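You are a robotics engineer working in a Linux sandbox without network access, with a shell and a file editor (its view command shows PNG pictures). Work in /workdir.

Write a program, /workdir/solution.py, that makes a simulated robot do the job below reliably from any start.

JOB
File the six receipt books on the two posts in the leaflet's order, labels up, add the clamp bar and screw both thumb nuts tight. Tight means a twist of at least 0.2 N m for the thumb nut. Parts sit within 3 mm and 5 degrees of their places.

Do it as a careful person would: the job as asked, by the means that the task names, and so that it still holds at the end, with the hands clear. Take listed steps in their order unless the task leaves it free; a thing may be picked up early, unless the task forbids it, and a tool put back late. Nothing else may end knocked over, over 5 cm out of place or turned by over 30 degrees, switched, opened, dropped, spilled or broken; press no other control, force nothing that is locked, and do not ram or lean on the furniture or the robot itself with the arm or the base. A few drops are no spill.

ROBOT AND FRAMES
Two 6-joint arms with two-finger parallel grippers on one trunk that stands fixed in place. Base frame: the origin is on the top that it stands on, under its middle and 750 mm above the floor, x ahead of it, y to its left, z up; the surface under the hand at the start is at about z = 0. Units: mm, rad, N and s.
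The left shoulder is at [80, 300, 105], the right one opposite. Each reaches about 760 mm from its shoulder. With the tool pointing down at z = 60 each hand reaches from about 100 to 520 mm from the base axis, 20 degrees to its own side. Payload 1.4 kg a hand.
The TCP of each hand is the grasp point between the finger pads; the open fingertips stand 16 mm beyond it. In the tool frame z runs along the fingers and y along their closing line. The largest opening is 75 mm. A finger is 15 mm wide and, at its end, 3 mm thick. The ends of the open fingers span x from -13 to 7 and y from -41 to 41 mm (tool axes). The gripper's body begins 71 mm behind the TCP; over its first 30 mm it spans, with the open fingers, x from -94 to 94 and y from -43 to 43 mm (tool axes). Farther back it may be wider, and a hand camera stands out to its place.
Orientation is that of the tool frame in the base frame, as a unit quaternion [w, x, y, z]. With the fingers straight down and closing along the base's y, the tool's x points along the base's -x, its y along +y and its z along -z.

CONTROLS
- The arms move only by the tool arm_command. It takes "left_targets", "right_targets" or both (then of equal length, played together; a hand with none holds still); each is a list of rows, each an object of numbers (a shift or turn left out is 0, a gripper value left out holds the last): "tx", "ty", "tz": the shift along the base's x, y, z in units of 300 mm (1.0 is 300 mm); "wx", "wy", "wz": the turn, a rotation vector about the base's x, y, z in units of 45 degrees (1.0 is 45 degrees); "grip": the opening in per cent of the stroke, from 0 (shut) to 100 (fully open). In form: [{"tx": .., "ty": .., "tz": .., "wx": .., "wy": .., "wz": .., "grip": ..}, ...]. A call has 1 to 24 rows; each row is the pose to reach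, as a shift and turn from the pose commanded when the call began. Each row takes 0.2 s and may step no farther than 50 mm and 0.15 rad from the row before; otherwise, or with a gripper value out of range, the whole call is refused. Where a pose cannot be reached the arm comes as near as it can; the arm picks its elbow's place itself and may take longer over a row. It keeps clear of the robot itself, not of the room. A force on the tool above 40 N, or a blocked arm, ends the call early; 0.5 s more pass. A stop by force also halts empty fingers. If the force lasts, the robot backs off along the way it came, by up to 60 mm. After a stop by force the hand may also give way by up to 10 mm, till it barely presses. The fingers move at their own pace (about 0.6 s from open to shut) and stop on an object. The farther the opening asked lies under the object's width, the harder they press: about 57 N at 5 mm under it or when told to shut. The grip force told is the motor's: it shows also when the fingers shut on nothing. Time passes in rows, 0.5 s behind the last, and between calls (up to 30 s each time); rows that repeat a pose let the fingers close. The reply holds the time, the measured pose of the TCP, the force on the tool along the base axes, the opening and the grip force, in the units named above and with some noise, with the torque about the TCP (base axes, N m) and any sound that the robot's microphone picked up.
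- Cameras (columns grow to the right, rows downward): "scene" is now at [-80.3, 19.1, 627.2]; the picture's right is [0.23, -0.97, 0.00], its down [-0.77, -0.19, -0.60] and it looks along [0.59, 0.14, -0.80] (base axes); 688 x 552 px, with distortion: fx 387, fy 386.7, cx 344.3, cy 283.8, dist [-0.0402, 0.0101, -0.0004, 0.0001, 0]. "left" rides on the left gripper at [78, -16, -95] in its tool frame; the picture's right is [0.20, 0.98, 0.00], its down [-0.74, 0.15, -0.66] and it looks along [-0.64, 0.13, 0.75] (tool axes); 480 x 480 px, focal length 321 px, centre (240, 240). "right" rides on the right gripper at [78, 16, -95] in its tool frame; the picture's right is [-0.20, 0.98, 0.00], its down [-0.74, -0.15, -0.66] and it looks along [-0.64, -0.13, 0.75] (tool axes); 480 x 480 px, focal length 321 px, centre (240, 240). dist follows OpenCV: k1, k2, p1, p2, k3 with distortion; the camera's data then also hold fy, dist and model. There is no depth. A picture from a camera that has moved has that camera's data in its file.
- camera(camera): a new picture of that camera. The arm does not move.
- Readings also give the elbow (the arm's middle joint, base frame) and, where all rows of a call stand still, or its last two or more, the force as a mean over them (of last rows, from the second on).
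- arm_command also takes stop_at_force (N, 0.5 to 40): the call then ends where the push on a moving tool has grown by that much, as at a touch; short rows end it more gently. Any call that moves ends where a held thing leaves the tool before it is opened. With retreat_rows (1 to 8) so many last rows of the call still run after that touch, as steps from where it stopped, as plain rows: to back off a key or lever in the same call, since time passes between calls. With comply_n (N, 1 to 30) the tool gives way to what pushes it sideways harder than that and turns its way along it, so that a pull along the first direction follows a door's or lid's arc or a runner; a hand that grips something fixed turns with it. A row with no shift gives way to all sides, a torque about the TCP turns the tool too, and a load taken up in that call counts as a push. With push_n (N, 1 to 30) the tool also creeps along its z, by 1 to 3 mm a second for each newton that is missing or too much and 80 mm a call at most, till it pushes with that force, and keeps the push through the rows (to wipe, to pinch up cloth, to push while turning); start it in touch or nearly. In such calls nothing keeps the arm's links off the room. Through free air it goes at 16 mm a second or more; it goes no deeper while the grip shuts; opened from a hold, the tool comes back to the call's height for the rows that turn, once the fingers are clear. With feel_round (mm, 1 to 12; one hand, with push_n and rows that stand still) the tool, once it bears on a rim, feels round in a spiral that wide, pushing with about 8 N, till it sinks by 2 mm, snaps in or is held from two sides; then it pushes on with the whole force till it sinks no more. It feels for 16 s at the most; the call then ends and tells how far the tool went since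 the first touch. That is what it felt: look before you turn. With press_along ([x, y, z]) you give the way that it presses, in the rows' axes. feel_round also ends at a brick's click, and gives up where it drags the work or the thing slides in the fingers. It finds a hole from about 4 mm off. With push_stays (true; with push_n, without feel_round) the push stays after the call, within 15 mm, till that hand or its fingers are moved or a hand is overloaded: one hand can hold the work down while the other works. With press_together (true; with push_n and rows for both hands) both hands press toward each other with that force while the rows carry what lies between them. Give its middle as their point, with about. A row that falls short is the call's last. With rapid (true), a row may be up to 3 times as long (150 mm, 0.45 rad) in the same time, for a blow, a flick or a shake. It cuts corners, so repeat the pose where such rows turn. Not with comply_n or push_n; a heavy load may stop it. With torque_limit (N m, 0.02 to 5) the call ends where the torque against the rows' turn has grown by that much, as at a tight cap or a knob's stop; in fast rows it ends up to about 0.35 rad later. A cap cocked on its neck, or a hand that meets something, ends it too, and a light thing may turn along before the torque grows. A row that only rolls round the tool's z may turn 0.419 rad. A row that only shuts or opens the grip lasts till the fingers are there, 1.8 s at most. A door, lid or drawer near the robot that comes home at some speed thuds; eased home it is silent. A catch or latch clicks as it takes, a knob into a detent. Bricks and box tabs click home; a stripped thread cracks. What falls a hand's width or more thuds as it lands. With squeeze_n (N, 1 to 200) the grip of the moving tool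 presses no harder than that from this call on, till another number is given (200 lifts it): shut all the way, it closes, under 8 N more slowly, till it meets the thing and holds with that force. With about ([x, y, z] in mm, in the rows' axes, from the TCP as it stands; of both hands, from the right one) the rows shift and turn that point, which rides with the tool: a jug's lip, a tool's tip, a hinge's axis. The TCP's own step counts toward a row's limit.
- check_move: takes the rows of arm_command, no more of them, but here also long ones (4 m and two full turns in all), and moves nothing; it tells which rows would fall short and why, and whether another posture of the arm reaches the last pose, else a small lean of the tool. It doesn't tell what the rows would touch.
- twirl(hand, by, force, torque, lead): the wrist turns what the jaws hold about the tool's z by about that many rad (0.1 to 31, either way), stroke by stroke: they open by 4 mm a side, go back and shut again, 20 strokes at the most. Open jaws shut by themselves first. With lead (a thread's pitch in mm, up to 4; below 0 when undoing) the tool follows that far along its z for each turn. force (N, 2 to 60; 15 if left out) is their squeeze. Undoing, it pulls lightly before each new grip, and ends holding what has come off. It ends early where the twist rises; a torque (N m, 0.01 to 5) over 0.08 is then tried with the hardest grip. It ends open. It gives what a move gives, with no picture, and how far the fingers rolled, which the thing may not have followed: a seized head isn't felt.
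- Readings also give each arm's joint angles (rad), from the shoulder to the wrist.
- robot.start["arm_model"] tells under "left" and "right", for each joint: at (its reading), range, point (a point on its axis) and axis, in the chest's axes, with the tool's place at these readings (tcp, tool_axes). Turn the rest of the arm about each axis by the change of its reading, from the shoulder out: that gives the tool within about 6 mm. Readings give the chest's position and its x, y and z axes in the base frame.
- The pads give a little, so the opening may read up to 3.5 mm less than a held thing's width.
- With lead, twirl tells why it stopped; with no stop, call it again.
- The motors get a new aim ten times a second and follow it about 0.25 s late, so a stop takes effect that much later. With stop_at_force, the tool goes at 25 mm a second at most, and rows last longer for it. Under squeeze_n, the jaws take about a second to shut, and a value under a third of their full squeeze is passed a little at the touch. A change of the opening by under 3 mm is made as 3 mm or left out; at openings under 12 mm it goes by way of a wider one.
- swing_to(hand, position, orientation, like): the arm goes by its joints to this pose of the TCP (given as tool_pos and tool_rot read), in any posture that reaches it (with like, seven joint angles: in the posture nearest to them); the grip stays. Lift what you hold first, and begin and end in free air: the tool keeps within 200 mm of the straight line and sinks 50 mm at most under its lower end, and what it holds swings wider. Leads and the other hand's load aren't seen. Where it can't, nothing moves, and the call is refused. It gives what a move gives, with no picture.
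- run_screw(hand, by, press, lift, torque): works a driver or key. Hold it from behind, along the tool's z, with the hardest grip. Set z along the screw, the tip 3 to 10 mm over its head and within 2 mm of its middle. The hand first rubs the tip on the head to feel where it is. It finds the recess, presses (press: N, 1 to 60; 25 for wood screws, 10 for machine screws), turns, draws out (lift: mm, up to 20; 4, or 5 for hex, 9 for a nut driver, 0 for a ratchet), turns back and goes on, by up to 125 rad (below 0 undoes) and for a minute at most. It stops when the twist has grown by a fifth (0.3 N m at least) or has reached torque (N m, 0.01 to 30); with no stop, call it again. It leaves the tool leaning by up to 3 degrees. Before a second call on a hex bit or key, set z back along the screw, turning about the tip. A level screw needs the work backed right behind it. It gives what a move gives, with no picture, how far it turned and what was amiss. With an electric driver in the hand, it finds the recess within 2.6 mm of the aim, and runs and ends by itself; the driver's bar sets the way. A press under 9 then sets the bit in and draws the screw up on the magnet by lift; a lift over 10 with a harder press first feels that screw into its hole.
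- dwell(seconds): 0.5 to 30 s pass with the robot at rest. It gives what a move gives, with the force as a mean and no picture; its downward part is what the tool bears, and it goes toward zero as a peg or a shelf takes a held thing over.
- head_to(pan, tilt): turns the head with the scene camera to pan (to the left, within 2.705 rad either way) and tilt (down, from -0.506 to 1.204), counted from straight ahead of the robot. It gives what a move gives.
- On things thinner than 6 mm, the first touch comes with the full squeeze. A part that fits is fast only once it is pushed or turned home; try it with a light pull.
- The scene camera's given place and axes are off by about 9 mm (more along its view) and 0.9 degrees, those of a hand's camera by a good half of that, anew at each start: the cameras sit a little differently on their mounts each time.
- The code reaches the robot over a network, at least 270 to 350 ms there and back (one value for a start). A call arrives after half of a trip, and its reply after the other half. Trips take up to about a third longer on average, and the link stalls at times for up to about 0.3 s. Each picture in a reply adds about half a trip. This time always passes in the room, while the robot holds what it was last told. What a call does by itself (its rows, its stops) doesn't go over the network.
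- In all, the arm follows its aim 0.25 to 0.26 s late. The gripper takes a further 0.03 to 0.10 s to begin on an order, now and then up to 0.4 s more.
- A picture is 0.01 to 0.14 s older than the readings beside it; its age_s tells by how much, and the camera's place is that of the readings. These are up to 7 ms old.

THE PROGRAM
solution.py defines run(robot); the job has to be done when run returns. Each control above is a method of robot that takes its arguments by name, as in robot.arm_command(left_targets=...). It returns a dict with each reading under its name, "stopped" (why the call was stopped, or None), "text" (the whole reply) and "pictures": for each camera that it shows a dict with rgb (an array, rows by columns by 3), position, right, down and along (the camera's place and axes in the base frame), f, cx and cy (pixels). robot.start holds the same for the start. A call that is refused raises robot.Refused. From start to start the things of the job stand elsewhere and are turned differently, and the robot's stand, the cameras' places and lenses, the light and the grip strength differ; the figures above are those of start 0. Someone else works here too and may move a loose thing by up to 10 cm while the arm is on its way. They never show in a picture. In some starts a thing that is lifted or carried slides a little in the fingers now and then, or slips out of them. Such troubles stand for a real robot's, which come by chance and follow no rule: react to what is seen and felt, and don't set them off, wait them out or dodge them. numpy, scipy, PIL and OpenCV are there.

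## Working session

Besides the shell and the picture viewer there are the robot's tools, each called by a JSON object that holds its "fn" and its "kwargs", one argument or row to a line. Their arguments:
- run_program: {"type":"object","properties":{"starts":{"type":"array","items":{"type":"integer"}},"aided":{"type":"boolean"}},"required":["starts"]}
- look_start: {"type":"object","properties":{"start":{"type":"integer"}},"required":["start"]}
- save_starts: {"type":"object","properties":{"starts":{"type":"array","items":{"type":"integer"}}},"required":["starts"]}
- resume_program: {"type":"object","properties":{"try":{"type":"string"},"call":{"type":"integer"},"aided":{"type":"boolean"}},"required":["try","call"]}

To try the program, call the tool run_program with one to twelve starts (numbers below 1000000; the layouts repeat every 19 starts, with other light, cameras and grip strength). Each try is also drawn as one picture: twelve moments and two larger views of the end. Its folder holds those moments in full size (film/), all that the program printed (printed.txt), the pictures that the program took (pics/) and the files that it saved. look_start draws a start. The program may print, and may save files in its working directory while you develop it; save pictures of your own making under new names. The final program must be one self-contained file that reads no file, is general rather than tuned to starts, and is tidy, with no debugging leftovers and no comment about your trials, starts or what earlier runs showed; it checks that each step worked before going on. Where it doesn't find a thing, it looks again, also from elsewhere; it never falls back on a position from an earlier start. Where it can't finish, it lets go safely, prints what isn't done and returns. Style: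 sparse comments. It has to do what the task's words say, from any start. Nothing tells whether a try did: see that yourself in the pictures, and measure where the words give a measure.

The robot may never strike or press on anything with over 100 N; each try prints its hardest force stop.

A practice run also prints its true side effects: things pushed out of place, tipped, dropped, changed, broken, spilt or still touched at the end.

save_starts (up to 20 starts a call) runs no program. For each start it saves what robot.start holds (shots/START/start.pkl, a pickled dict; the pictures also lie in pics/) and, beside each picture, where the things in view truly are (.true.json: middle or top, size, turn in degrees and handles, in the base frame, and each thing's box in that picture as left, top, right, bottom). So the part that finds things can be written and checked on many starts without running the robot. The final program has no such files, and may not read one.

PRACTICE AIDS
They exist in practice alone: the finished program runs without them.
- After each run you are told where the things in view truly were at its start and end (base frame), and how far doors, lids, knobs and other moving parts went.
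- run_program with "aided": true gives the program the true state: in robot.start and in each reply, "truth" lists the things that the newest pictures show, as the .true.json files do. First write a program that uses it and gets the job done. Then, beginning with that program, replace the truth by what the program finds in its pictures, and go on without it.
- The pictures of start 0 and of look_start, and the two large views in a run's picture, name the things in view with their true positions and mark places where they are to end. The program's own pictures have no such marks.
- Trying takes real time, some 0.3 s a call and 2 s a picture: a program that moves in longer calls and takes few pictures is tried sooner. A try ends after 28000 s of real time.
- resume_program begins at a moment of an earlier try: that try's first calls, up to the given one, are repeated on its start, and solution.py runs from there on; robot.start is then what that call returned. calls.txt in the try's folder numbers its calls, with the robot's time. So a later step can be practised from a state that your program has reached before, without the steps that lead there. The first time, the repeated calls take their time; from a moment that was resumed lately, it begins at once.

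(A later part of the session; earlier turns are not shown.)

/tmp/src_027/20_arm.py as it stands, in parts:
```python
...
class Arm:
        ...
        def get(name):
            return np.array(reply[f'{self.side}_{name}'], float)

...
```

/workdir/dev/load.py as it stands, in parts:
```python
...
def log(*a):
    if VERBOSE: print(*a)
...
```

```bash
cd /workdir; wc -l src/*; tail -90 runs/027_start250/debug.txt | cut -c1-220
```

```text
  106 src/10_geom.py
  200 src/20_arm.py
  356 src/30_vision.py
  284 src/40_parts.py
   77 src/50_calib.py
  304 src/60_desk.py
  152 src/70_plan.py
  441 src/80_job.py
 1920 total
 446 1030.2    nut seen 0.8 [-0.4  0.6  4.  -1.6 -1.4  0. ]
 450 1041.8       stroke 0 149.1 [ 2.4  0.8 -0.3] [ 2.1 -1.4  1. ] [-0.25, -0.21, 0.11] 23.9 58.1 None
 454 1055.4       stroke 0 148.8 [2.4 0.8 0.1] [ 3.7 -0.3  0.6] [-0.12, -0.02, 0.03] 23.7 57.8 None
 458 1069.0       stroke 0 149.2 [2.2 0.8 0.4] [ 2.4 -2.6  0.8] [-0.03, 0.15, 0.08] 22.3 58.0 None
 462 1082.6       stroke 0 149.2 [1.9 0.6 0.8] [ 4.2 -2.1  2. ] [-0.03, 0.03, 0.09] 23.8 58.1 None
 466 1096.3       stroke 0 149.1 [2.3 1.8 0.3] [ 7.9 -6.   3.8] [0.34, 0.3, 0.09] 23.9 58.0 None
 470 1110.2       stroke 0 149.4 [2.3 1.  0.9] [-2.2  1.7 -0.3] [0.01, 0.06, 0.09] 22.3 57.9 None
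 475 1127.0       stroke 0 149.2 [ 1.4  0.4 -0.4] [ 4.6 -2.3  1.1] [0.08, 0.2, 0.05] 23.7 58.2 None
 479 1140.4       stroke 0 149.2 [ 2.1  1.1 -0.1] [ 3.6 -3.   1.7] [-0.08, 0.02, 0.08] 23.9 58.0 None
 484 1157.2       stroke 0 149.3 [ 2.1  1.7 -1.8] [-5.3  2.5 -3.6] [0.04, -0.08, 0.06] 22.5 58.1 None
 488 1171.2       stroke 0 148.9 [2.2 1.5 1.2] [-5.6  4.6 -5.2] [-0.17, -0.24, 0.03] 22.4 57.9 None
 492 1183.4       stroke 0 39.0 [-0.8 -0.4  1.2] [ 0.6  0.7 -0.2] [-0.16, 0.09, -0.12] 22.3 57.4 stopped in row 6 (left hand): the torque grew by the amount asked; the
 496 1193.7       stroke 1 9.5 [-0.4 -2.4  2.2] [ 0.8 -1.5  1.5] [-0.1, 0.04, 0.07] 22.5 58.6 stopped in row 6 (left hand): the torque grew by the amount asked; the
 500 1202.3       stroke 1 7.2 [-0.3 -2.2  0.7] [ 3.  -0.8  0.7] [-0.1, 0.03, -0.09] 22.3 58.3 stopped in row 5 (left hand): the torque grew by the amount asked; the
 503 1205.6    base 0.81 491 [-0.1  0.5  1.9 -0.3  0.6 -0. ]
 503 1205.6    posts 0.66 11 [ 0.2 -0.1  0.   0.   0.   0. ]
 503 1205.6    nut seen 0.82 [-0.6  0.6  0.8 -1.3 -1.2  0. ]
 503 1205.6 CHECKPOINT 503 first thumb nut
 508 1222.1    examine second thumb nut [ 467.42 -275.93   14.  ] 
        0.89 (463.6,-272.6,6.5) yaw 3.7 up [0.84 0.69] 
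        0.88 (463.6,-272.6,6.5) yaw 6.0 up [0.83 0.58] 
        0.88 (463.6,-272.6,6.6) yaw 6.6 up [0.84 0.49] 
        0.47 (469.1,-269.4,10.3) yaw -39.9 up [-33.5  -18.55]
 508 1222.1 second thumb nut (463.6,-272.6,6.5) yaw 3.7 up [0.84 0.69] right 5.5 [-9.4   0.   21.24] [ 0.59  0.   -0.81] direct
 510 1226.2    refit second thumb nut 0.73 83 [ 0.7 -0.  -0.4 -0.4 -0.8  0. ]
 512 1228.0    refit second thumb nut 0.68 85 [-1.9 -0.   0.5  0.2 -0.4  0. ]
 516 1238.2    at grasp [ 0.5  0.1  1.2  0.  -0.2  0.1]
 517 1239.4    opening 24.1 57.9
 519 1241.1    hold 0.73 52 [-2.1 -0.5 -1.7  0.6 -0.3 -0.4] 24.1 58.3 0.2
 519 1241.1    shift [-9.43  3.32  0.  ]
 523 1254.1    hold 0.64 52 [-0.1  0.1  0.  -0.1 -0.3  0.1] 24.1 57.9 0.6
 523 1254.1    base 0.76 543 [-1.4 -1.8  2.4  0.4  0.4 -0.3]
 523 1254.1    posts 0.73 11 [-0.4  0.1 -0.2 -0.  -0.  -0. ]
 525 1262.0       peck [0. 0.] [0.15 0.02] [-0.65] [ 1.  -0.5  0.1] [-1.  -1.9 -2.4]
 526 1267.5       peck [0. 0.] [0.44 0.31] [-4.9] [ 0.7 -0.4 -0. ] [ 0.4 -0.1 -0.8]
 527 1267.5    hold 0.7 52 [ 0.1 -0.1 -0.   0.5  0.4 -0.4] 24.1 58.1 0.2
 527 1267.5    base 0.79 498 [-0.2 -0.9  2.3  0.6  0.5  0.1]
 527 1267.5    posts 0.0 0 [0. 0. 0. 0. 0. 0.]
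 527 1267.5       sunk [ 1.26  0.44 -5.18]
 528 1271.8    nut turned (40.2,11.9,97.8) yaw -150.0 up [0.76 0.76] [-1.5 -5.3 -2.6]
 531 1274.2    seated 0.71 [ 1.5 -3.2  4.8 -1.2  0.9 -0. ]
 531 1274.2 screw second thumb nut 2.7438907041579386 left [ 0.  0. -1.] 149.99999999999997
 536 1291.0    base 0.84 456 [ 0.9  4.1  0.4 -0.4  0.5  0.2]
 536 1291.0    posts 0.0 0 [0. 0. 0. 0. 0. 0.]
 536 1291.0    nut seen 0.86 [-0.5  0.3  4.6 -1.2 -0.8  0. ]
 540 1303.0       stroke 0 149.0 [ 4.   1.1 -1.9] [ 3.5 -1.5  0.7] [-0.03, 0.1, 0.07] 23.9 58.0 None
 544 1316.6       stroke 0 148.9 [ 4.   1.3 -0.3] [-1.5  2.3 -1.1] [-0.09, 0.0, 0.11] 22.3 57.8 None
 548 1330.2       stroke 0 149.2 [ 4.6  1.5 -0.3] [ 3.5 -2.4  4.2] [-0.12, 0.05, 0.1] 23.7 57.5 None
 551 1335.6    base 0.82 508 [ 0.2  1.2  0.5  0.4  0.2 -0. ]
 551 1335.6    posts 0.0 0 [0. 0. 0. 0. 0. 0.]
 551 1335.6    nut seen 0.89 [-0.4  0.6  3.9 -2.2 -0.5  0. ]
 556 1351.0       stroke 0 149.0 [ 3.8  1.4 -0.4] [ 4.6 -5.   0.1] [-0.09, -0.3, 0.09] 23.9 57.5 None
 561 1367.8       stroke 0 149.4 [3.7 0.9 0.6] [-2.7  1.9 -2.9] [-0.3, -0.21, 0.1] 22.3 57.8 None
 566 1384.9       stroke 0 149.3 [3.6 0.6 0.1] [-1.7  3.8 -3.8] [-0.22, -0.11, 0.09] 23.7 58.2 None
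 571 1401.8       stroke 0 149.4 [ 4.   1.2 -0.7] [ 5.4 -3.6  0.8] [-0.06, -0.15, 0.04] 23.9 58.0 None
 575 1415.5       stroke 0 149.3 [ 4.1  1.  -0.2] [ 3.7 -3.1  1.4] [0.02, 0.16, 0.08] 22.3 57.7 None
 580 1432.4       stroke 0 149.5 [4.1 1.  0.3] [ 2.5 -1.7  2.7] [0.1, 0.19, 0.03] 23.5 58.4 None
 585 1449.1       stroke 0 149.2 [ 3.4  0.5 -0.4] [1.7 1.1 0.7] [-0.04, -0.02, 0.05] 23.9 57.6 None
 589 1462.9       stroke 0 149.0 [4.7 1.6 0.5] [ 4.6 -1.4  1.5] [-0.16, 0.02, 0.06] 22.4 57.9 None
 592 1468.3    base 0.83 501 [-0.1 -0.4  0.2  0.4  0.2 -0.1]
 592 1468.3    posts 0.0 0 [0. 0. 0. 0. 0. 0.]
 592 1468.3    nut seen 0.8 [-0.5  0.6  1.4 -2.3 -0.7  0. ]
 596 1479.4       stroke 0 49.7 [ 1.8 -0.8 -1.2] [-0.3 -0.2 -0.2] [-0.03, 0.02, -0.03] 22.4 57.4 stopped in row 8 (left hand): the torque grew by the amount asked; the
 601 1492.5       stroke 1 8.7 [ 0.8 -1.7  0.1] [-0.2  0.2  0.7] [-0.04, -0.01, -0.05] 22.3 57.5 stopped in row 5 (left hand): the torque grew by the amount asked; the
 605 1501.6       stroke 1 8.9 [-0.7 -1.5  1. ] [ 2.1 -0.2  0.2] [-0.06, -0.03, -0.09] 22.3 58.3 stopped in row 5 (left hand): the torque grew by the amount asked; the
 608 1504.9    base 0.8 486 [-0.1  0.1  0.3  0.3  0.2  0. ]
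 608 1504.9    posts 0.0 0 [0. 0. 0. 0. 0. 0.]
 608 1504.9    nut seen 0.78 [-0.5  0.6  1.2 -2.  -0.6  0. ]
 608 1504.9 CHECKPOINT 608 second thumb nut
 608 1504.9 screw first thumb nut 4.118621916949941 left [ 0.  0. -1.] 149.99999999999997
 611 1509.5    base 0.87 452 [ 0.6 -2.5  1.6 -0.3  0.8  0. ]
 611 1509.5    posts 0.0 0 [0. 0. 0. 0. 0. 0.]
 611 1509.5    nut seen 0.79 [-0.4  0.5  0.7 -1.3 -1.1  0. ]
 615 1518.3       stroke 1 7.8 [-0.9 -2.8 -2.4] [ 3.1 -0.5  1.3] [-0.05, 0.12, -0.05] 22.5 57.5 stopped in row 5 (left hand): the torque grew by the amount asked; the
 619 1527.4       stroke 1 7.6 [ 0.6 -2.5  0.7] [ 4.8 -2.3  1.8] [-0.05, 0.13, -0.07] 22.4 57.9 stopped in row 5 (left hand): the torque grew by the amount asked; the
 622 1530.7    base 0.86 459 [ 0.3 -0.   1.6 -0.3  0.7  0. ]
 622 1530.7    posts 0.0 0 [0. 0. 0. 0. 0. 0.]
 622 1530.7    nut seen 0.8 [-0.6  0.5  1.  -1.  -1.1  0. ]
 622 1530.7 CHECKPOINT 622 first thumb nut
 622 1530.7 screw second thumb nut 2.747433120566428 left [ 0.  0. -1.] 149.99999999999997
 625 1535.4    base 0.79 500 [-1.3  0.7  0.5 -0.   0.3 -0.3]
 625 1535.4    posts 0.0 0 [0. 0. 0. 0. 0. 0.]
 625 1535.4    nut seen 0.79 [-0.6  0.5  1.2 -1.5 -0.6  0. ]
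 629 1544.6       stroke 1 9.4 [-1.2 -0.7  1.2] [ 0.3 -1.4  0.2] [0.01, 0.04, -0.04] 22.3 57.6 stopped in row 5 (left hand): the torque grew by the amount asked; the
 634 1556.8       stroke 1 9.4 [-0.3 -0.9  0.7] [-0.8  0.8  1.3] [0.07, 0.08, -0.04] 22.3 58.6 stopped in row 5 (left hand): the torque grew by the amount asked; the
 637 1560.3    base 0.8 493 [0.6 2.  0.6 0.3 0.3 0.2]
 637 1560.3    posts 0.0 0 [0. 0. 0. 0. 0. 0.]
 637 1560.3    nut seen 0.83 [-0.5  0.6  1.1 -1.8 -0.3  0. ]
 637 1560.3 CHECKPOINT 637 second thumb nut
 640 1568.9 END
```

```bash
cd /workdir; ls runs/027_start250; cat /tmp/tr.py; cat dev/load.py; cat dev/rec.py; cat dev/full.py; cat dev/build.sh
```

```text
calls.txt
debug.txt
film
film.png
log.pkl
pics
printed.txt
solution.py
state_102.pkl
state_141.pkl
state_182.pkl
state_251.pkl
state_274.pkl
state_351.pkl
state_404.pkl
state_42.pkl
state_503.pkl
state_608.pkl
state_622.pkl
state_637.pkl
exec(open('/workdir/dev/load.py').read())
import sys
run,a,b=sys.argv[1],int(sys.argv[2]),int(sys.argv[3])
names=sys.argv[4].split(',')
st,L=loadlog(run)
for i in range(a,min(b,len(L))):
    n,k,r=L[i]
    side='left' if 'left_targets' in k else 'right' if 'right_targets' in k else None
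    T=[(t['name'][:9],np.round(t['centre']).astype(int).tolist(),t.get('yaw')) for t in r.get('truth',[]) if any(x in t['name'] for x in names)]
    extra={x:v for x,v in k.items() if 'targets' not in x}
    print(i+1,n[:6],side and len(k[side+'_targets']),extra,side and (r[side+'_ft_torque'],r[side+'_wrist_force'],r[side+'_opening']),T,(r.get('stopped') or '')[:50])
import glob,pickle,json,re,time
for _f in sorted(glob.glob('/workdir/src/*.py')): exec(compile(open(_f).read(),_f,'exec'))
np.set_printoptions(linewidth=200,suppress=True,precision=2)
deg=np.degrees
def unpack(r):
    for p in r.get('pictures',{}).values():
        if p['rgb'].ndim<3: p['rgb']=cv2.imdecode(p['rgb'],1)
    return r
def loadlog(run):
    st,log=pickle.load(open(glob.glob(f'/workdir/runs/{run}*/log.pkl')[0],'rb'))
    return unpack(st),[(n,k,unpack(r)) for n,k,r in log]
class Fake:
    def __init__(s,st): s.start=st
    def camera(s,camera): return s.next
def replay(run):
    """yields (call number, arm, picture) with arm state updated"""
    st,log=loadlog(run);rb=Fake(st);arms={h:Arm(rb,h) for h in('left','right')};out=[]
    for i,(n,k,r) in enumerate(log):
        if n=='camera':
            c=k['camera']
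            if c=='scene': out.append((i,c,None,None,r['pictures'][c]))
            else:
                rb.next=r;p=arms[c].look();out.append((i,c,arms[c].q.copy(),arms[c].opening,p))
        elif 'left_tool_pos' in r:
            for a in arms.values():a.note(r)
    return arms,out
def draw(view,part,T,im=None,S=2,col=(0,255,0)):
    if im is None:
        im=cv2.resize(np.clip(view.image,0,255).astype(np.uint8)[...,::-1],None,fx=S,fy=S,interpolation=cv2.INTER_CUBIC)
    E=outline_in(view,part,T);uv=view.project(apply(T,E[:,:3]));ok=view.visible(uv)
    for (u,v),o in zip(uv,ok): cv2.circle(im,(int(((u+.5)*S-.5)*8),int(((v+.5)*S-.5)*8)),8,col if o else (0,0,255),-1,cv2.LINE_AA,3)
    return im
def show(T): return f'({T[0,3]:.1f},{T[1,3]:.1f},{T[2,3]:.1f}) yaw {deg(yaw_of(T)):.1f} up {deg(T[:2,2])}'
def tile(ims,cols,name='/workdir/pics/a.png'):
    H=max(i.shape[0] for i in ims);W=max(i.shape[1] for i in ims)
    ims=[cv2.copyMakeBorder(i,0,H-i.shape[0],0,W-i.shape[1],0) for i in ims]
    while len(ims)%cols: ims.append(ims[0]*0)
    cv2.imwrite(name,np.vstack([np.hstack(ims[i:i+cols]) for i in range(0,len(ims),cols)]))
def g6(x): return np.r_[x[:3], deg(x[3:])].round(1)
class End(Exception): pass
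class Play:
    """plays a log back in order, skipping calls that are not asked for"""
    class Refused(Exception): pass
    def __init__(s,run): s.start,s.log=loadlog(run);s.i=0
    def __getattr__(s,name):
        def call(**kw):
            if s.i>=len(s.log): raise End()
            n,k,r=s.log[s.i]
            if n!=name:
                if name=='check_move': return {'text':''}
                if n=='check_move': s.i+=1;return call(**kw)
                if name=='arm_command': return next(r for n,k,r in s.log[s.i-1::-1] if 'left_tool_pos' in r)
                s.i+=1;return call(**kw)
            s.i+=1;return r
        return call
def log(*a):
    if VERBOSE: print(*a)
VERBOSE=True


import pickle, time, traceback
np.set_printoptions(linewidth=200, suppress=True, precision=2)
deg = np.degrees
def show(T): return f'({T[0,3]:.1f},{T[1,3]:.1f},{T[2,3]:.1f}) yaw {deg(yaw_of(T)):.1f} up {deg(T[:2,2])}'
def g6(x): return np.r_[x[:3], deg(x[3:])].round(1)
class Rec:
    def __init__(s, robot):
        s._r = robot; s.start = robot.start; s.Refused = robot.Refused; s.log = []; s.base_count = 0; s.now = 0.0; _LOG['robot'] = s
    def __getattr__(s, name):
        f = getattr(s._r, name)
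        def call(**kw):
            rep = f(**kw); s.log.append((name, kw, rep)); s.now = rep.get('time', s.now) or s.now
            return rep
        return call
    def save(s):
        def pack(r):
            r = dict(r); r['pictures'] = {c: {**p, 'rgb': cv2.imencode('.png', p['rgb'], [16, 1])[1]} for c, p in r.get('pictures', {}).items()}
            return r
        pickle.dump((pack(s.start), [(n, k, pack(r)) for n, k, r in s.log]), open('log.pkl', 'wb'))
def checkpoint(job, tag=''):
    n = len(job.robot.log) + getattr(job.robot, 'base_count', 0)
    arms = [{k: getattr(a, k) for k in ('offsets', 'shift', 'mount', 'given_mount', 'cast', 'camera_shifts', 'home', 'points', 'axes', 'tool', 'foot', 'limits')} for a in job.arms]
    for a, d in zip(job.arms, arms): d['held'] = {p.name: H for p, H in a.held.items()}
    st = dict(arms=arms, places={p.name: T for p, T in job.places.items()}, filed=[p.name for p in job.base.filed], examined=[p.name for p in job.examined],
              rest={k: getattr(job, k) for k in ('head_error', 'far_edge', 'sides', 'spots_seen')}, last_seen={p.name: P for p, P in job.last_seen.items()}, start={k: v for k, v in job.robot.start.items() if k != 'truth'}, n=n)
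    pickle.dump(st, open(f'state_{n}.pkl', 'wb')); log('CHECKPOINT', n, tag)
def restore(cls, robot, path):
    st = pickle.load(open(path, 'rb')); live = robot.start
    robot.start = st['start']; robot.base_count = st['n']
    job = cls(robot); names = {p.name: p for p in [job.base] + job.parts}
    for a, d in zip(job.arms, st['arms']):
        a.__dict__.update(d); a.held = {names[k]: H for k, H in d['held'].items()}
    job.places = {names[k]: T for k, T in st['places'].items()}; job.base.filed = [names[k] for k in st['filed']]
    job.examined = {names[k] for k in st['examined']}; job.__dict__.update(st['rest']); job.overview = True
    job.last_seen = {names[k]: P for k, P in st.get('last_seen', {}).items()}
    rep = robot.dwell(seconds=0.5)
    for a in job.arms: a.note(rep)
    return job
_LOG = {'f': None, 'robot': None}
def log(*a):
    r = _LOG['robot']
    head = f'{len(r.log) + r.base_count:4d} {r.now:6.1f}' if r is not None else ''
    if _LOG['f'] is None: _LOG['f'] = open('debug.txt', 'w') if r is not None else __import__('sys').stdout
    print(head, *a, file=_LOG['f'], flush=True)
def true_nut(job, arm, start):
    r = job.robot.camera(camera=arm.side)
    t = [t for t in r.get('truth', []) if t['name'] == 'thumb nut' and norm(np.array(t['centre'][:2]) - start[:2, 3]) < 15]
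    return (t[0]['yaw'], t[0]['centre'][2]) if t else None
PROBE_FROM = 8
def probe(job, arm, start, tool, reached):
    if len(job.base.filed) < PROBE_FROM: return
    log('      PROBE before', true_nut(job, arm, start))
    arm.grip(NUT_OPENING)
    if reached > 0.05: arm.rows(job.arc(arm, start, tool, reached, 0, 0.14))
    arm.settle(start @ tool, 0.7, 2); arm.grip(0, squeeze_n=HARDEST)
    log('      PROBE gripped', true_nut(job, arm, start), arm.reply[f'{arm.side}_ft_torque'], arm.opening)
    for k in range(5):
        rows = job.arc(arm, start, tool, rad(6 * k), rad(6 * k + 6), 0.03)
        arm.rows(rows + rows[-1:] * 3)
        log('      PROBE', 6 * k + 6, round(deg(wrap(yaw_of(start) - yaw_of(arm.pose @ inv(tool)))), 1), true_nut(job, arm, start), arm.reply[f'{arm.side}_ft_torque'])
_run = run
def _wrap():
    fit, prepare = Job.fit, Job.prepare
    def fit2(self, part):
        fit(self, part); checkpoint(self, part.name)
    def prepare2(self):
        prepare(self); checkpoint(self, 'calibrated')
        for a in self.arms: log('calib', a.side, deg(a.offsets), a.shift, g6(gap(a.given_mount, a.mount)))
        for p, T in self.places.items(): log('place', p.name, show(T), p in self.examined)
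    Job.fit, Job.prepare = fit2, prepare2
_wrap()
def run(robot):
    robot = Rec(robot)
    try:
        _run(robot)
        log('END')
    except Exception:
        log(traceback.format_exc()); print(traceback.format_exc()[-300:])
    finally:
        robot.save()
#!/bin/bash
# usage: build.sh exp.py
cd /workdir; cat src/*.py dev/rec.py $1 > solution.py; python3 -c "import solution"
```

```bash
cd /workdir; cat src/80_job.py
```

```text
SNUG, TIGHT = 0.25, 0.32
HOP = 16.0
ATTEMPTS = 7


class Hands(Planner):
    """Takes parts, and lays them down."""

    def refit(self, arm, part, span):
        """Looks at a part that lies about where it is thought to, and notes its pose."""
        view, T = self.look(arm), self.places[part]
        starts = edge_search(view, part, swivelled(T, -3, 0, 3), span, span, 1.0 if span < 8 else 2.0, 3)
        fit = best_fit(view, part, starts, T, part.POLISH)
        log('   refit', part.name, *(fit and (round(fit.score, 2), fit.count, g6(gap(T, fit.T))) or ()))
        if fit.score < 0.85 * part.SURE:
            self.examined.discard(part)
            raise Failed('it is not where it was')
        self.places[part] = fit.T

    def pick(self, part, plan):
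        """Takes and lifts a part; returns the view of it in the fingers."""
        arm, grasp = plan.arm, plan.grasp
        planned = part.grasp_frame(self.places[part])

        def tool(back):
            T = part.grasp_frame(self.places[part])
            if isinstance(part, Nut):
                T = pose(apply(self.places[part], part.middle) - apply(planned, part.middle)) @ planned
            return T @ grasp.tool @ pose(-Z * back)

        self.travel(arm, arm.reach(tool(HOVER)), OPEN)
        self.refit(arm, part, 12)
        arm.glide(tool(30), 20)
        self.refit(arm, part, 3)
        self.examined.discard(part)
        arm.glide(tool(24), grip=min(OPEN, grasp.width + SPREAD))
        arm.glide(tool(3), 10)
        arm.settle(tool(0), 0.8, 2)
        log('   at grasp', g6(gap(arm.pose, tool(0))))
        arm.grip(0, squeeze_n=part.SQUEEZE)
        log('   opening', arm.opening, arm.squeeze)
        if not grasp.width - 5 < arm.opening < grasp.width + 6:
            raise Failed('the fingers missed it')
        arm.held, arm.taken_at = {part: grasp.held}, arm.pose
        P = self.last_seen[part] = self.places.pop(part)[:3, 3]
        arm.glide(raised(arm.pose, max(35, (POST_TOP + 20 - P[2]) * self.over_base(P, 0))), 10)
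        return self.check_hold(arm, part)

    def check_hold(self, arm, part):
        """Looks how the part sits in the fingers; returns the view."""
        view, T = self.look(arm), arm.pose @ arm.held[part]
        fit = Fit([view], part, T, (8, 5, 3, 2, 2), sigma=(8, 8, 8, 6, 6, 6))
        if fit.score < 0.8:
            turned = [moved(T, np.r_[0, 0, 0, arm.pose[:3, 1] * rad(angle)]) for angle in range(-15, 16, 5)]
            fit = best_fit(view, part, [fit.T] + edge_search(view, part, turned, 8, 8, 1.0), None, (8, 8, 8, 6, 6, 6))
        seen = fit.T
        if isinstance(part, Nut):
            # So small a thing does not show how far away it is.
            sight = unit(apply(seen, part.middle) - view.eye)
            seen = pose(sight * (sight @ (apply(T, part.middle) - apply(seen, part.middle)))) @ seen
        log('   hold', round(fit.score, 2), fit.count, g6(gap(arm.held[part], inv(arm.pose) @ seen)), arm.opening, arm.squeeze, round(norm(gap(seen, fit.T)), 1))
        if fit.score < 0.8 * part.SURE or arm.squeeze < 5:
            raise Failed('it slipped')
        arm.held[part], view.solids[part] = inv(arm.pose) @ seen, seen
        return view

    def let_go(self, arm, part):
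        self.last_seen[part] = (arm.pose @ arm.held.pop(part))[:3, 3]
        arm.grip(arm.opening + 14)

    def lay_down(self, arm, part):
        """Lays a held part where it can be taken to advantage, or else back."""
        H = arm.held[part]
        tool = self.spot_for(arm, part, H, self.filings(part, self.places[self.base]))[1]
        tool = arm.taken_at if tool is None else tool
        self.travel(arm, arm.reach(raised(tool, 35)))
        with suppress(Failed):
            arm.glide(raised(tool, 6), 10)
            arm.glide(raised(tool, -4), 3)
            if tilt_of(arm.pose @ H) < rad(10) and not isinstance(part, Nut):
                self.examined.add(part)
        log('   laid', show(tool @ H), g6(gap(tool, arm.pose)), arm.force)
        self.places[part] = part.settled(raised(arm.pose, tool[2, 3] - arm.pose[2, 3]) @ H)
        self.let_go(arm, part)
        arm.glide(arm.pose @ pose(-Z * 40), 15)

    def withdraw(self, arm):
        """Lets go of what is not held fast and rises clear of the posts."""
        arm.note(self.robot.dwell(seconds=0.5))
        if arm.squeeze < 5 or arm.opening < 2:
            for part in list(arm.held):
                self.let_go(arm, part)
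        try:
            if not arm.held and arm.squeeze > 5:
                arm.grip(arm.opening + 14)
            if arm.pose[2, 3] < 140:
                arm.glide(raised(arm.pose, 145 - arm.pose[2, 3]))
        except Failed:
            arm.rows([np.r_[0, 0, 10 * k, 0, 0, 0] for k in range(1, 5)])

    def recover(self):
        """Frees the hands after a mishap and looks the desk over anew."""
        for arm in self.arms:
            self.withdraw(arm)
        self.survey()
        for arm in self.arms:
            for part in list(arm.held):
                with suppress(Failed):
                    self.check_hold(arm, part)
                self.lay_down(arm, part)
                self.examined.discard(part)


class Hunt:
    """The odds of where the posts' tips truly are, along and across the line of sight from where they were seen."""

    SPOTS = np.array(list(itertools.product(np.arange(-7, 7.1, 0.5), np.arange(-5, 5.1, 0.5))))

    def __init__(self, play):
        self.play, self.unsearched = play, np.ones(len(self.SPOTS))

    def near(self, spot):
        return np.exp(-0.5 * (norm(self.SPOTS - spot, axis=-1) / self.play) ** 2)

    def missed(self, spot):
        self.unsearched *= 1 - 0.9 * self.near(spot)

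    def doubt(self):
        self.unsearched **= 0.7

    def best(self, height, sight):
        """The likeliest spot. An error along the line of sight also shows in the height of the touch."""
        odds = self.unsearched * (1 + ((self.SPOTS / [1.8, 1.2]) ** 2).sum(1) / 5) ** -3.5
        if height is not None:
            odds = odds / (1 + (height + 0.5 - self.SPOTS[:, 0] * sight[2] / norm(sight[:2])) ** 2 / 4) ** 2
        return self.SPOTS[(self.near(self.SPOTS[:, None]) @ odds).argmax()]


class Job(Hands):
    """Files the parts and tightens the nuts."""

    def __init__(self, robot):
        super().__init__(robot)
        self.tight = set()

    def prepare(self):
        """Gets an overview, from other angles of the head if need be, and calibrates the arms by it."""
        for pan, tilt in ((0, 1.0), (0.15, 0.9), (-0.15, 1.1), (0, 0.8)):
            self.places, self.head_error = {}, np.eye(4)
            self.robot.head_to(pan=pan, tilt=tilt)
            try:
                self.survey()
                if self.base in self.places and sum(book in self.places for book in BOOKS) > 2:
                    return self.calibrate()
            except Failed as failure:
                log('FAILED prepare', failure)
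                for arm in self.arms:
                    self.withdraw(arm)
        raise Failed('the base and the books could not be sighted')

    def on_posts(self, part, T, base):
        """Whether a part at T has gone down its posts."""
        for seat in part.seats:
            off = inv(base @ seat) @ T
            holes = apply(off, part.HOLES) - part.HOLES
            if norm(holes[:, :2], axis=1).max() < 5.5 and abs(holes[:, 2]).max() < 10 and tilt_of(off) < rad(9):
                return True
        return False

    def sight_shift(self, arm, view, part, seat):
        """How far beside its seat to hold the part so that the posts' tips and much of the stack show."""
        H, base = arm.held[part], self.places[self.base]
        tool = base @ raised(seat, POST_TOP + 10 - seat[2, 3]) @ inv(H)
        options = []
        for radius, angle in itertools.product((10, 20, 30, 40, 55, 70), range(0, 360, 30)):
            way = base[:3, :3] @ rot(Z * rad(angle)) @ X
            if arm.solve(pose(way * radius) @ tool) is not None:
                merits = []
                for slack in (-5, 5):
                    T = arm.pose @ inv(pose(way * (radius + slack)) @ tool) @ base
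                    P = shown(view, self.base.posts, T)
                    tips = [(norm(P - [x, y, POST_TOP], axis=1) < 12).sum() for x, y, _ in apply(seat, part.HOLES)]
                    merits.append(0.5 * min(tips) + 0.3 * np.mean(tips) + min(len(shown(view, self.base, T)), 200) / 10)
                options.append((min(merits) - radius / 10, way * radius))
        if not options:
            raise Failed('the posts are out of reach')
        return max(options, key=lambda option: option[0])[1]

    def fit_base(self, view):
        """The base's pose as this view shows it."""
        base, fits = self.places[self.base], []
        for angles, *box in (((0,), 7, 6, 1.0), ((-4, -2, 0, 2, 4), 18, 6, 1.5)):
            starts = edge_search(view, self.base, swivelled(base, *angles), *box)
            fits.append(best_fit(view, self.base, starts, base, (15, 15, 3, 0.4, 0.4, 3)))
            log('   base', round(fits[-1].score, 2), fits[-1].count, g6(gap(base, fits[-1].T)))
            if fits[-1].score > 0.65:
                break
        rough = max(fits, key=lambda fit: fit.score - 0.01 * fit.oddness)
        if rough.score < 0.8 * self.base.SURE or rough.count < 25:
            self.examined.discard(self.base)
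            raise Failed('the base is not where it was')
        fit = Fit([view], self.base.posts, rough.T, (3, 2, 2), sigma=(0.8, 0.8, 0.5, 0.1, 0.1, 0.6))
        log('   posts', round(fit.score, 2), fit.count, g6(gap(rough.T, fit.T)))
        self.places[self.base] = grounded(fit.T)
        return fit.T

    def seat_for(self, arm, part):
        """The part's seat, turned as suits the way it is held."""
        base, tool = self.places[self.base], inv(arm.held[part])
        if isinstance(part, Nut):
            cost, start, _ = self.stroke(arm, tool, part, base, rad(45))
            seat = inv(base) @ start
        else:
            cost, seat = min(((self.seat_cost(arm, tool, S, base), S) for S in part.seats), key=lambda s: s[0])
        if cost == np.inf:
            raise Failed('it cannot be filed as it is held')
        return seat

    def peck(self, arm, part, goal, sight, hunt):
        """Lowers the part onto the posts' tips here and there till it sinks in; tells whether it did.

        goal is the part's pose with its holes at the tips, sight the camera's line of sight."""
        def tool(z):
            return raised(goal, z) @ inv(arm.held[part])

        along = unit(sight * [1, 1, 0])
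        axes, height = np.array([along, np.cross(Z, along)]), None
        lever = tool(0)[:3, 3] - apply(goal, part.HOLES).mean(0)
        swivel = np.r_[np.cross(Z, lever), Z] * rad(1.8) * (len(part.HOLES) > 1)
        here = hunt.best(height, sight)
        arm.settle(pose(here @ axes) @ tool(5), 0.5)
        down, rows = arm.step_to(pose(here @ axes) @ tool(-9)), [np.zeros(6)]
        for _ in range(5):
            rows += [rows[-1] + down * min(k / 8, 1)
                     + (circling(k / 4, part.PLAY) + swivel * np.sin(k)) * min(k / 4, 1, (13 - k) / 3)
                     for k in range(1, 14)]
            stopped = arm.rows(rows[1:])
            if stopped:
                raise Failed(stopped)
            off = apply(arm.pose @ arm.held[part], part.HOLES) - apply(goal, part.HOLES)
            log('      peck', here, axes @ off.mean(0), off[:, 2], g6(gap(goal, arm.pose @ arm.held[part]))[3:], arm.force)
            if off[:, 2].max() < -3.3:
                return True
            landed, height = axes @ off.mean(0), off[:, 2].mean() if height is None else height
            hunt.missed(landed)
            start, here = 0.6 * landed + 0.4 * here, hunt.best(height, sight)
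            down = down * [0, 0, 1, 0, 0, 0]
            shift = np.r_[(here - start) @ axes, 0, 0, 0]
            rows = [-down * k / 3 for k in range(4)] + [shift - down + circling(k / 4, 2 - k / 3) for k in range(7)]
        arm.rows([-down * k / 3 for k in range(1, 5)])
        return False

    def thread(self, arm, part, view):
        """Sights the posts past the held part and works it onto them; returns the base's pose and the seat."""
        hunt = Hunt(part.PLAY)
        for _ in range(4):
            seat = self.seat_for(arm, part)
            tips = raised(seat, POST_TOP - seat[2, 3])
            beside = pose(self.sight_shift(arm, view, part, seat)) @ self.places[self.base] @ tips @ inv(arm.held[part])
            log('   shift', beside[:3, 3] - (self.places[self.base] @ tips @ inv(arm.held[part]))[:3, 3])
            self.travel(arm, arm.reach(raised(beside, 22)))
            arm.settle(raised(beside, 10), passes=1)
            view = self.check_hold(arm, part)
            base = self.fit_base(view)
            sunk = self.peck(arm, part, base @ tips, unit(apply(base @ tips, part.HOLES).mean(0) - view.eye), hunt)
            deeper = 0 if isinstance(part, Nut) else 6
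            if sunk and deeper:
                arm.glide(raised(arm.pose, -deeper - 3), 4)
            view = self.check_hold(arm, part)
            if sunk:
                if isinstance(part, Nut):
                    base = self.fit_base(view)
                off = apply(inv(base @ tips) @ arm.pose @ arm.held[part], part.HOLES) - part.HOLES
                log('      sunk', *off)
                if off[:, 2].max() < -2.8 - deeper and norm(off[:, :2], axis=1).max() < 4 * part.PLAY:
                    return base, seat
            arm.glide(raised(arm.pose, POST_TOP + 20 - (arm.pose @ arm.held[part])[2, 3]), 8)
            view = self.check_hold(arm, part)
            hunt.doubt()
        raise Failed('it does not go onto the posts')

    def put_on(self, arm, part, view):
        """Files a held part, and looks whether it sits."""
        base, seat = self.thread(arm, part, view)
        T, tool = arm.pose @ arm.held[part], inv(arm.held[part])
        if isinstance(part, Nut):
            arm.rows(self.arc(arm, T, tool, 0, rad(45), 0.07))
            log('   nut turned', show(inv(base) @ arm.pose @ arm.held[part]), arm.force)
        else:
            posts = apply(base, [[x, POST_Y, POST_TOP] for x in (-POST_X, POST_X)])
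            tool = pose(np.r_[gap(base @ seat, T)[:2], -2]) @ base @ seat @ tool
            while distance_to_boxes(apply(inv(tool), posts), hand_boxes(OPEN)[-1:]) < 3:
                tool = raised(tool, 1)
            arm.glide(tool, 7)
            log('   down', g6(gap(seat, inv(base) @ arm.pose @ arm.held[part])), arm.force)
            if arm.pose[2, 3] > tool[2, 3] + 6:
                arm.rows([circling(k / 5, min(2, k / 2, (16 - k) / 2)) for k in range(17)])
                log('   shaken', g6(gap(seat, inv(base) @ arm.pose @ arm.held[part])), arm.force)
        self.let_go(arm, part)
        arm.glide(raised(arm.pose, max(22, POST_TOP + 12 - self.last_seen[part][2])))
        view = self.look(arm)
        view.solids = {self.base: base}
        fit = best_fit(view, part, edge_search(view, part, [base @ seat], 3, 6, 1.0, 3), None, (3, 3, 4, 4, 4, 4))
        log('   seated', round(fit.score, 2), g6(gap(seat, inv(base) @ fit.T)))
        if fit.score < part.SURE or not self.on_posts(part, fit.T, base):
            raise Failed('it does not sit')

    def bring(self, part):
        """Gets a part onto the posts, by way of a spot on the desk where no hand can do it at once."""
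        for _ in range(5):
            self.locate(part)
            if self.on_posts(part, self.places[part], self.places[self.base]):
                self.last_seen[part] = self.places.pop(part)[:3, 3]
                return self.examined.discard(part)
            plan, at_once = self.plan(part)
            log(part.name, show(self.places[part]), plan.arm.side, round(plan.cost, 1), plan.grasp.tool[:3, 3], plan.grasp.tool[:3, 2], 'direct' if at_once else 'RELAY')
            view = self.pick(part, plan)
            if at_once:
                return self.put_on(plan.arm, part, view)
            self.lay_down(plan.arm, part)
        raise Failed('it cannot be taken so that it fits')

    @staticmethod
    def arc(arm, start, tool, a, b, rate):
        """Rows that turn the tool clockwise about a nut's axis from angle a to b."""
        path = [arm.reach(start @ turn(-Z * x) @ tool) for x in np.linspace(a, b, int(abs(b - a) / rate) + 2)]
        if any(q is None for q in path):
            raise Failed('out of reach')
        return [gap(arm.chain(path[0])[0], arm.chain(q)[0]) for q in path[1:]]

    def sight_nut(self, arm, nut, start):
        """Where a nut sits on its post as the hand sees it, turned like start, and how high above its seat."""
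        view = self.look(arm)
        view.solids = {nut: start}
        seat = self.fit_base(view) @ nut.seats[0]
        view.solids = {}
        fit = best_fit(view, nut, [raised(seat, z) for z in (0, 3, 6)], None, (0.5, 0.5, 4, 2, 2, 2))
        log('   nut seen', round(fit.score, 2), g6(gap(seat, fit.T)))
        if fit.score < 0.8 * nut.SURE:
            self.base.filed.remove(nut)
            raise Failed('it is not on its post')
        return flat(*fit.T[:3, 3], yaw_of(start)), fit.T[2, 3] - seat[2, 3]

    def twist(self, arm, start, tool, angle, sink, gently):
        """Takes hold of a nut from above, gives it one stroke and goes back over the bar's handle.

        Returns how far the hand turned, whether the torque stopped it, and how far the nut pulled it aside."""
        arm.settle(start @ tool, 1.3, 2)
        arm.grip(0, squeeze_n=HARDEST)
        if not 20 < arm.opening < 27:
            raise Failed('the fingers missed it')
        rows = self.arc(arm, start, tool, 0, angle, 0.05 if gently else 0.135)
        stopped = arm.rows([row - np.r_[Z, 0, 0, 0] * sink * (k + 1) / len(rows) for k, row in enumerate(rows)],
                           torque_limit=TIGHT if gently else SNUG)
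        turned = angle / 2 - wrap(yaw_of(arm.pose @ inv(tool)) - yaw_of(start) + angle / 2)
        aside = gap(start @ turn(-Z * turned) @ tool, arm.pose)[:3]
        log('      stroke', int(gently), round(deg(turned), 1), aside.round(1), arm.force, arm.reply[f'{arm.side}_ft_torque'], arm.opening, arm.squeeze, stopped and stopped[:70])
        if stopped and 'torque' not in stopped:
            raise Failed(stopped)
        hop = np.r_[Z, 0, 0, 0] * HOP
        back = self.arc(arm, start, tool, max(turned, 0.01), 0, 0.28)
        rows = [0 * hop, hop, hop, hop] + [hop + row for row in back]
        blocked = arm.rows(rows, [NUT_OPENING - 6] * 3 + [NUT_OPENING] * (len(rows) - 3), rapid=True)
        if blocked:
            raise Failed(blocked)
        return turned, bool(stopped), norm(aside[:2])

    def screw(self, nut):
        """Runs a nut down its post and tightens it."""
        cost, arm, tool, start, angle = self.turning(nut, self.places[self.base])
        log('screw', nut.name, cost, arm.side, tool[:3, 2], deg(angle))
        if cost == np.inf:
            raise Failed('it is out of reach')
        self.travel(arm, arm.reach(raised(start @ tool, 32)), NUT_OPENING + 8)
        gentle, stops, aside = 2 * (nut in self.tight), 0, np.inf
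        turns_left = (NUT_TRAVEL + 4) / THREAD_PITCH
        while stops < 2:
            if turns_left < 0:
                raise Failed('it does not get tight')
            if aside > 4.5:
                arm.glide(raised(start @ tool, 32), grip=NUT_OPENING + 8)
                start, height = self.sight_nut(arm, nut, start)
                lowest = start[2, 3] - height - 0.5
                arm.glide(raised(start @ tool, HOP), grip=NUT_OPENING)
            end = min(angle, 1.15) if gentle else angle
            sink = min(THREAD_PITCH * end / (2 * np.pi), start[2, 3] - lowest)
            turned, stopped, aside = self.twist(arm, start, tool, end, sink, gentle > 0)
            turns_left -= max(turned, 0.8) / (2 * np.pi)
            start = raised(start, -sink * turned / end)
            stops = stops + (turned < 0.8) if stopped and gentle else 0
            gentle = 2 if stopped else max(gentle - 1, 0)
        arm.glide(raised(start @ tool, 32), grip=NUT_OPENING + 8)
        if self.sight_nut(arm, nut, start)[1] > 2.5:
            raise Failed('it is stuck above the bar')
        self.tight.add(nut)

    def fit(self, part):
        """Does the step for one part, trying anew after mishaps."""
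        for attempt in range(ATTEMPTS):
            try:
                if attempt:
                    self.recover()
                self.locate(self.base)
                if part not in self.base.filed:
                    self.bring(part)
                    self.base.filed.append(part)
                if isinstance(part, Nut):
                    self.screw(part)
                return
            except Failed as failure:
                log('FAILED', part.name, failure)
                reason = failure
        self.tight.discard(part)
        raise Failed(f'{part.name}: {reason}')

    def undone(self):
        return [part.name for part in self.parts
                if part not in (self.tight if isinstance(part, Nut) else self.base.filed)]

    def stand_back(self):
        """Lays down what the hands hold and takes them away from the work."""
        for arm in self.arms:
            self.withdraw(arm)
            for part in list(arm.held):
                with suppress(Failed):
                    self.lay_down(arm, part)
            with suppress(Failed):
                self.park(arm)


def run(robot):
    job = Job(robot)
    try:
        job.prepare()
        for part in job.parts + job.nuts:
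            job.fit(part)
    except Failed as failure:
        print(f'Stopped - {failure}. Not done:', ', '.join(job.undone()))
    job.stand_back()
```

```bash
cd /workdir; grep -H FAILED runs/027_*/debug.txt | cut -c1-220
```

```text
runs/027_start250/debug.txt: 195  433.6 FAILED April book stopped in row 4 (right hand): the held thing left the tool; the commanded pose is now the measured one
runs/027_start250/debug.txt: 289  646.1 FAILED June book stopped in row 11 (right hand): the held thing left the tool; the commanded pose is now the measured one
runs/027_start250/debug.txt: 315  706.5 FAILED June book stopped in row 5 (left hand): the held thing left the tool; the commanded pose is now the measured one
runs/027_start251/debug.txt: 139  307.0 FAILED April book stopped in row 5 (right hand): the held thing left the tool; the commanded pose is now the measured one
runs/027_start251/debug.txt: 193  415.9 FAILED May book stopped in row 3 (left hand): the held thing left the tool; the commanded pose is now the measured one
runs/027_start253/debug.txt: 487 1241.6 FAILED second thumb nut the fingers missed it
runs/027_start258/debug.txt:  78  172.2 FAILED February book it is not where it was
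runs/027_start262/debug.txt: 209  454.0 FAILED April book it does not sit
runs/027_start262/debug.txt: 330  743.6 FAILED clamp bar it does not go onto the posts
runs/027_start263/debug.txt:  81  174.7 FAILED February book stopped in row 5 (left hand): the held thing left the tool; the commanded pose is now the measured one
runs/027_start263/debug.txt: 162  345.7 FAILED April book stopped in row 5 (right hand): the held thing left the tool; the commanded pose is now the measured one
runs/027_start263/debug.txt: 209  440.4 FAILED May book stopped in row 4 (left hand): the held thing left the tool; the commanded pose is now the measured one
runs/027_start264/debug.txt: 243  517.1 FAILED June book it is not where it was
runs/027_start265/debug.txt:  75  170.3 FAILED January book stopped in row 5 (left hand): the held thing left the tool; the commanded pose is now the measured one
```

```bash
cd /workdir; cat > /tmp/endz.py <<'E'
exec(open('/workdir/dev/load.py').read())
import sys
for run in sys.argv[1:]:
    st,L=pickle.load(open(glob.glob(f'/workdir/runs/{run}*/log.pkl')[0],'rb'))
    last={}
    for i,(n,k,r) in enumerate(L):
        for t in r.get('truth',[]):
            key=t['name']
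            if t['centre'][2]>15 or 'base' in key:
                if key=='thumb nut': key+=str(int(round(t['centre'][1]/30)))
                last[key]=(i+1,t)
    print(run)
    for k,(i,t) in last.items(): print('  ',i,k,{a:b for a,b in t.items() if a not in('name','box')})
E
python3 /tmp/endz.py 027_start250 027_start249 | cut -c1-300
```

```text
027_start250
   640 post file base {'centre': [363.0, 141.0, 51.0], 'size': [190.0, 90.0, 103.0], 'yaw': 160.0, 'tilt': 0, 'foot_top_z': [0.0, 103.0]}
   640 clamp bar {'centre': [359.0, 128.0, 99.0], 'size': [120.0, 18.0, 20.0], 'yaw': 159.0, 'tilt': 0, 'foot_top_z': [89.0, 109.0]}
   424 thumb nut-4 {'centre': [446.0, -120.0, 50.0], 'size': [25.0, 25.0, 15.0], 'yaw': 97.0, 'tilt': 2, 'foot_top_z': [43.0, 58.0]}
   519 thumb nut-9 {'centre': [464.0, -273.0, 46.0], 'size': [25.0, 25.0, 15.0], 'yaw': -93.0, 'tilt': 1, 'foot_top_z': [39.0, 54.0]}
   531 tape roll {'centre': [655.0, 385.0, 24.0], 'size': [92.0, 88.0, 48.0], 'yaw': 180.0, 'tilt': 0, 'foot_top_z': [0.0, 48.0]}
   640 file cover {'centre': [519.0, -591.0, 44.0], 'handles': [[427.0, -693.0, 45.0]], 'moves': 'turns', 'axis': [-0.74, 0.67, 0.0], 'pivot': [614.0, -486.0, 44.0], 'now': -0.0, 'shut_open': [0.0, 178.0]}
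   638 receipt file leaflet {'centre': [675.0, 107.0, 133.0], 'size': [420.0, 193.0, 265.0], 'yaw': -91.0, 'tilt': 0, 'foot_top_z': [0.0, 265.0]}
   640 lever arch file {'centre': [425.0, -665.0, 83.0], 'size': [330.0, 275.0, 75.0], 'yaw': -144.0, 'tilt': 0, 'foot_top_z': [45.0, 120.0]}
   640 january receipt book {'centre': [364.0, 142.0, 22.0], 'size': [150.0, 53.0, 12.0], 'yaw': 160.0, 'tilt': 0, 'foot_top_z': [16.0, 28.0]}
   640 february receipt book {'centre': [364.0, 142.0, 34.0], 'size': [150.0, 53.0, 12.0], 'yaw': 160.0, 'tilt': 0, 'foot_top_z': [28.0, 40.0]}
   640 march receipt book {'centre': [364.0, 143.0, 46.0], 'size': [150.0, 53.0, 12.0], 'yaw': 160.0, 'tilt': 0, 'foot_top_z': [40.0, 52.0]}
   640 april receipt book {'centre': [364.0, 142.0, 58.0], 'size': [150.0, 53.0, 12.0], 'yaw': 160.0, 'tilt': 0, 'foot_top_z': [52.0, 64.0]}
   640 may receipt book {'centre': [364.0, 142.0, 70.0], 'size': [150.0, 53.0, 12.0], 'yaw': 160.0, 'tilt': 0, 'foot_top_z': [64.0, 76.0]}
   640 june receipt book {'centre': [364.0, 142.0, 82.0], 'size': [150.0, 53.0, 12.0], 'yaw': 160.0, 'tilt': 0, 'foot_top_z': [76.0, 88.0]}
   640 thumb nut4 {'centre': [396.0, 114.0, 100.0], 'size': [25.0, 25.0, 15.0], 'yaw': -110.0, 'tilt': 0, 'foot_top_z': [93.0, 108.0]}
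   520 thumb nut3 {'centre': [379.0, 77.0, 157.0], 'size': [25.0, 25.0, 15.0], 'yaw': -51.0, 'tilt': 0, 'foot_top_z': [149.0, 164.0]}
   640 thumb nut5 {'centre': [321.0, 141.0, 100.0], 'size': [25.0, 25.0, 15.0], 'yaw': 23.0, 'tilt': 0, 'foot_top_z': [93.0, 108.0]}
027_start249
   618 post file base {'centre': [354.0, 143.0, 51.0], 'size': [190.0, 90.0, 103.0], 'yaw': 164.0, 'tilt': 0, 'foot_top_z': [0.0, 103.0]}
   618 clamp bar {'centre': [350.0, 130.0, 97.0], 'size': [120.0, 18.0, 20.0], 'yaw': -17.0, 'tilt': 0, 'foot_top_z': [87.0, 107.0]}
   317 thumb nut-2 {'centre': [466.0, -75.0, 48.0], 'size': [25.0, 25.0, 15.0], 'yaw': 35.0, 'tilt': 2, 'foot_top_z': [40.0, 56.0]}
   478 thumb nut-7 {'centre': [468.0, -224.0, 16.0], 'size': [25.0, 25.0, 15.0], 'yaw': 162.0, 'tilt': 0, 'foot_top_z': [8.0, 23.0]}
   493 tape roll {'centre': [655.0, 385.0, 24.0], 'size': [92.0, 88.0, 48.0], 'yaw': 180.0, 'tilt': 0, 'foot_top_z': [0.0, 48.0]}
   618 file cover {'centre': [519.0, -591.0, 44.0], 'handles': [[427.0, -693.0, 45.0]], 'moves': 'turns', 'axis': [-0.74, 0.67, 0.0], 'pivot': [614.0, -486.0, 44.0], 'now': -0.0, 'shut_open': [0.0, 178.0]}
   618 lever arch file {'centre': [520.0, -590.0, 23.0], 'size': [330.0, 285.0, 45.0], 'yaw': 138.0, 'tilt': 0, 'foot_top_z': [0.0, 45.0]}
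   616 receipt file leaflet {'centre': [690.0, 105.0, 133.0], 'size': [420.0, 193.0, 265.0], 'yaw': -90.0, 'tilt': 0, 'foot_top_z': [0.0, 265.0]}
   618 january receipt book {'centre': [355.0, 145.0, 22.0], 'size': [150.0, 53.0, 12.0], 'yaw': 163.0, 'tilt': 0, 'foot_top_z': [16.0, 28.0]}
   618 february receipt book {'centre': [355.0, 145.0, 33.0], 'size': [150.0, 53.0, 12.0], 'yaw': 163.0, 'tilt': 0, 'foot_top_z': [27.0, 39.0]}
   618 march receipt book {'centre': [355.0, 145.0, 45.0], 'size': [150.0, 53.0, 12.0], 'yaw': 163.0, 'tilt': 0, 'foot_top_z': [39.0, 51.0]}
   618 april receipt book {'centre': [354.0, 145.0, 57.0], 'size': [150.0, 53.0, 12.0], 'yaw': 164.0, 'tilt': 0, 'foot_top_z': [51.0, 63.0]}
   618 may receipt book {'centre': [355.0, 145.0, 69.0], 'size': [150.0, 53.0, 12.0], 'yaw': 164.0, 'tilt': 0, 'foot_top_z': [63.0, 75.0]}
   618 june receipt book {'centre': [355.0, 145.0, 81.0], 'size': [150.0, 53.0, 12.0], 'yaw': 163.0, 'tilt': 0, 'foot_top_z': [75.0, 87.0]}
   315 thumb nut-3 {'centre': [467.0, -76.0, 16.0], 'size': [25.0, 25.0, 15.0], 'yaw': 35.0, 'tilt': 2, 'foot_top_z': [8.0, 24.0]}
   318 thumb nut3 {'centre': [384.0, 103.0, 129.0], 'size': [25.0, 25.0, 15.0], 'yaw': 119.0, 'tilt': 1, 'foot_top_z': [121.0, 137.0]}
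   618 thumb nut4 {'centre': [388.0, 118.0, 99.0], 'size': [25.0, 25.0, 15.0], 'yaw': -60.0, 'tilt': 0, 'foot_top_z': [91.0, 106.0]}
   481 thumb nut-8 {'centre': [464.0, -226.0, 47.0], 'size': [25.0, 25.0, 15.0], 'yaw': 159.0, 'tilt': 0, 'foot_top_z': [39.0, 54.0]}
   618 thumb nut5 {'centre': [312.0, 141.0, 99.0], 'size': [25.0, 25.0, 15.0], 'yaw': -44.0, 'tilt': 0, 'foot_top_z': [91.0, 106.0]}
```

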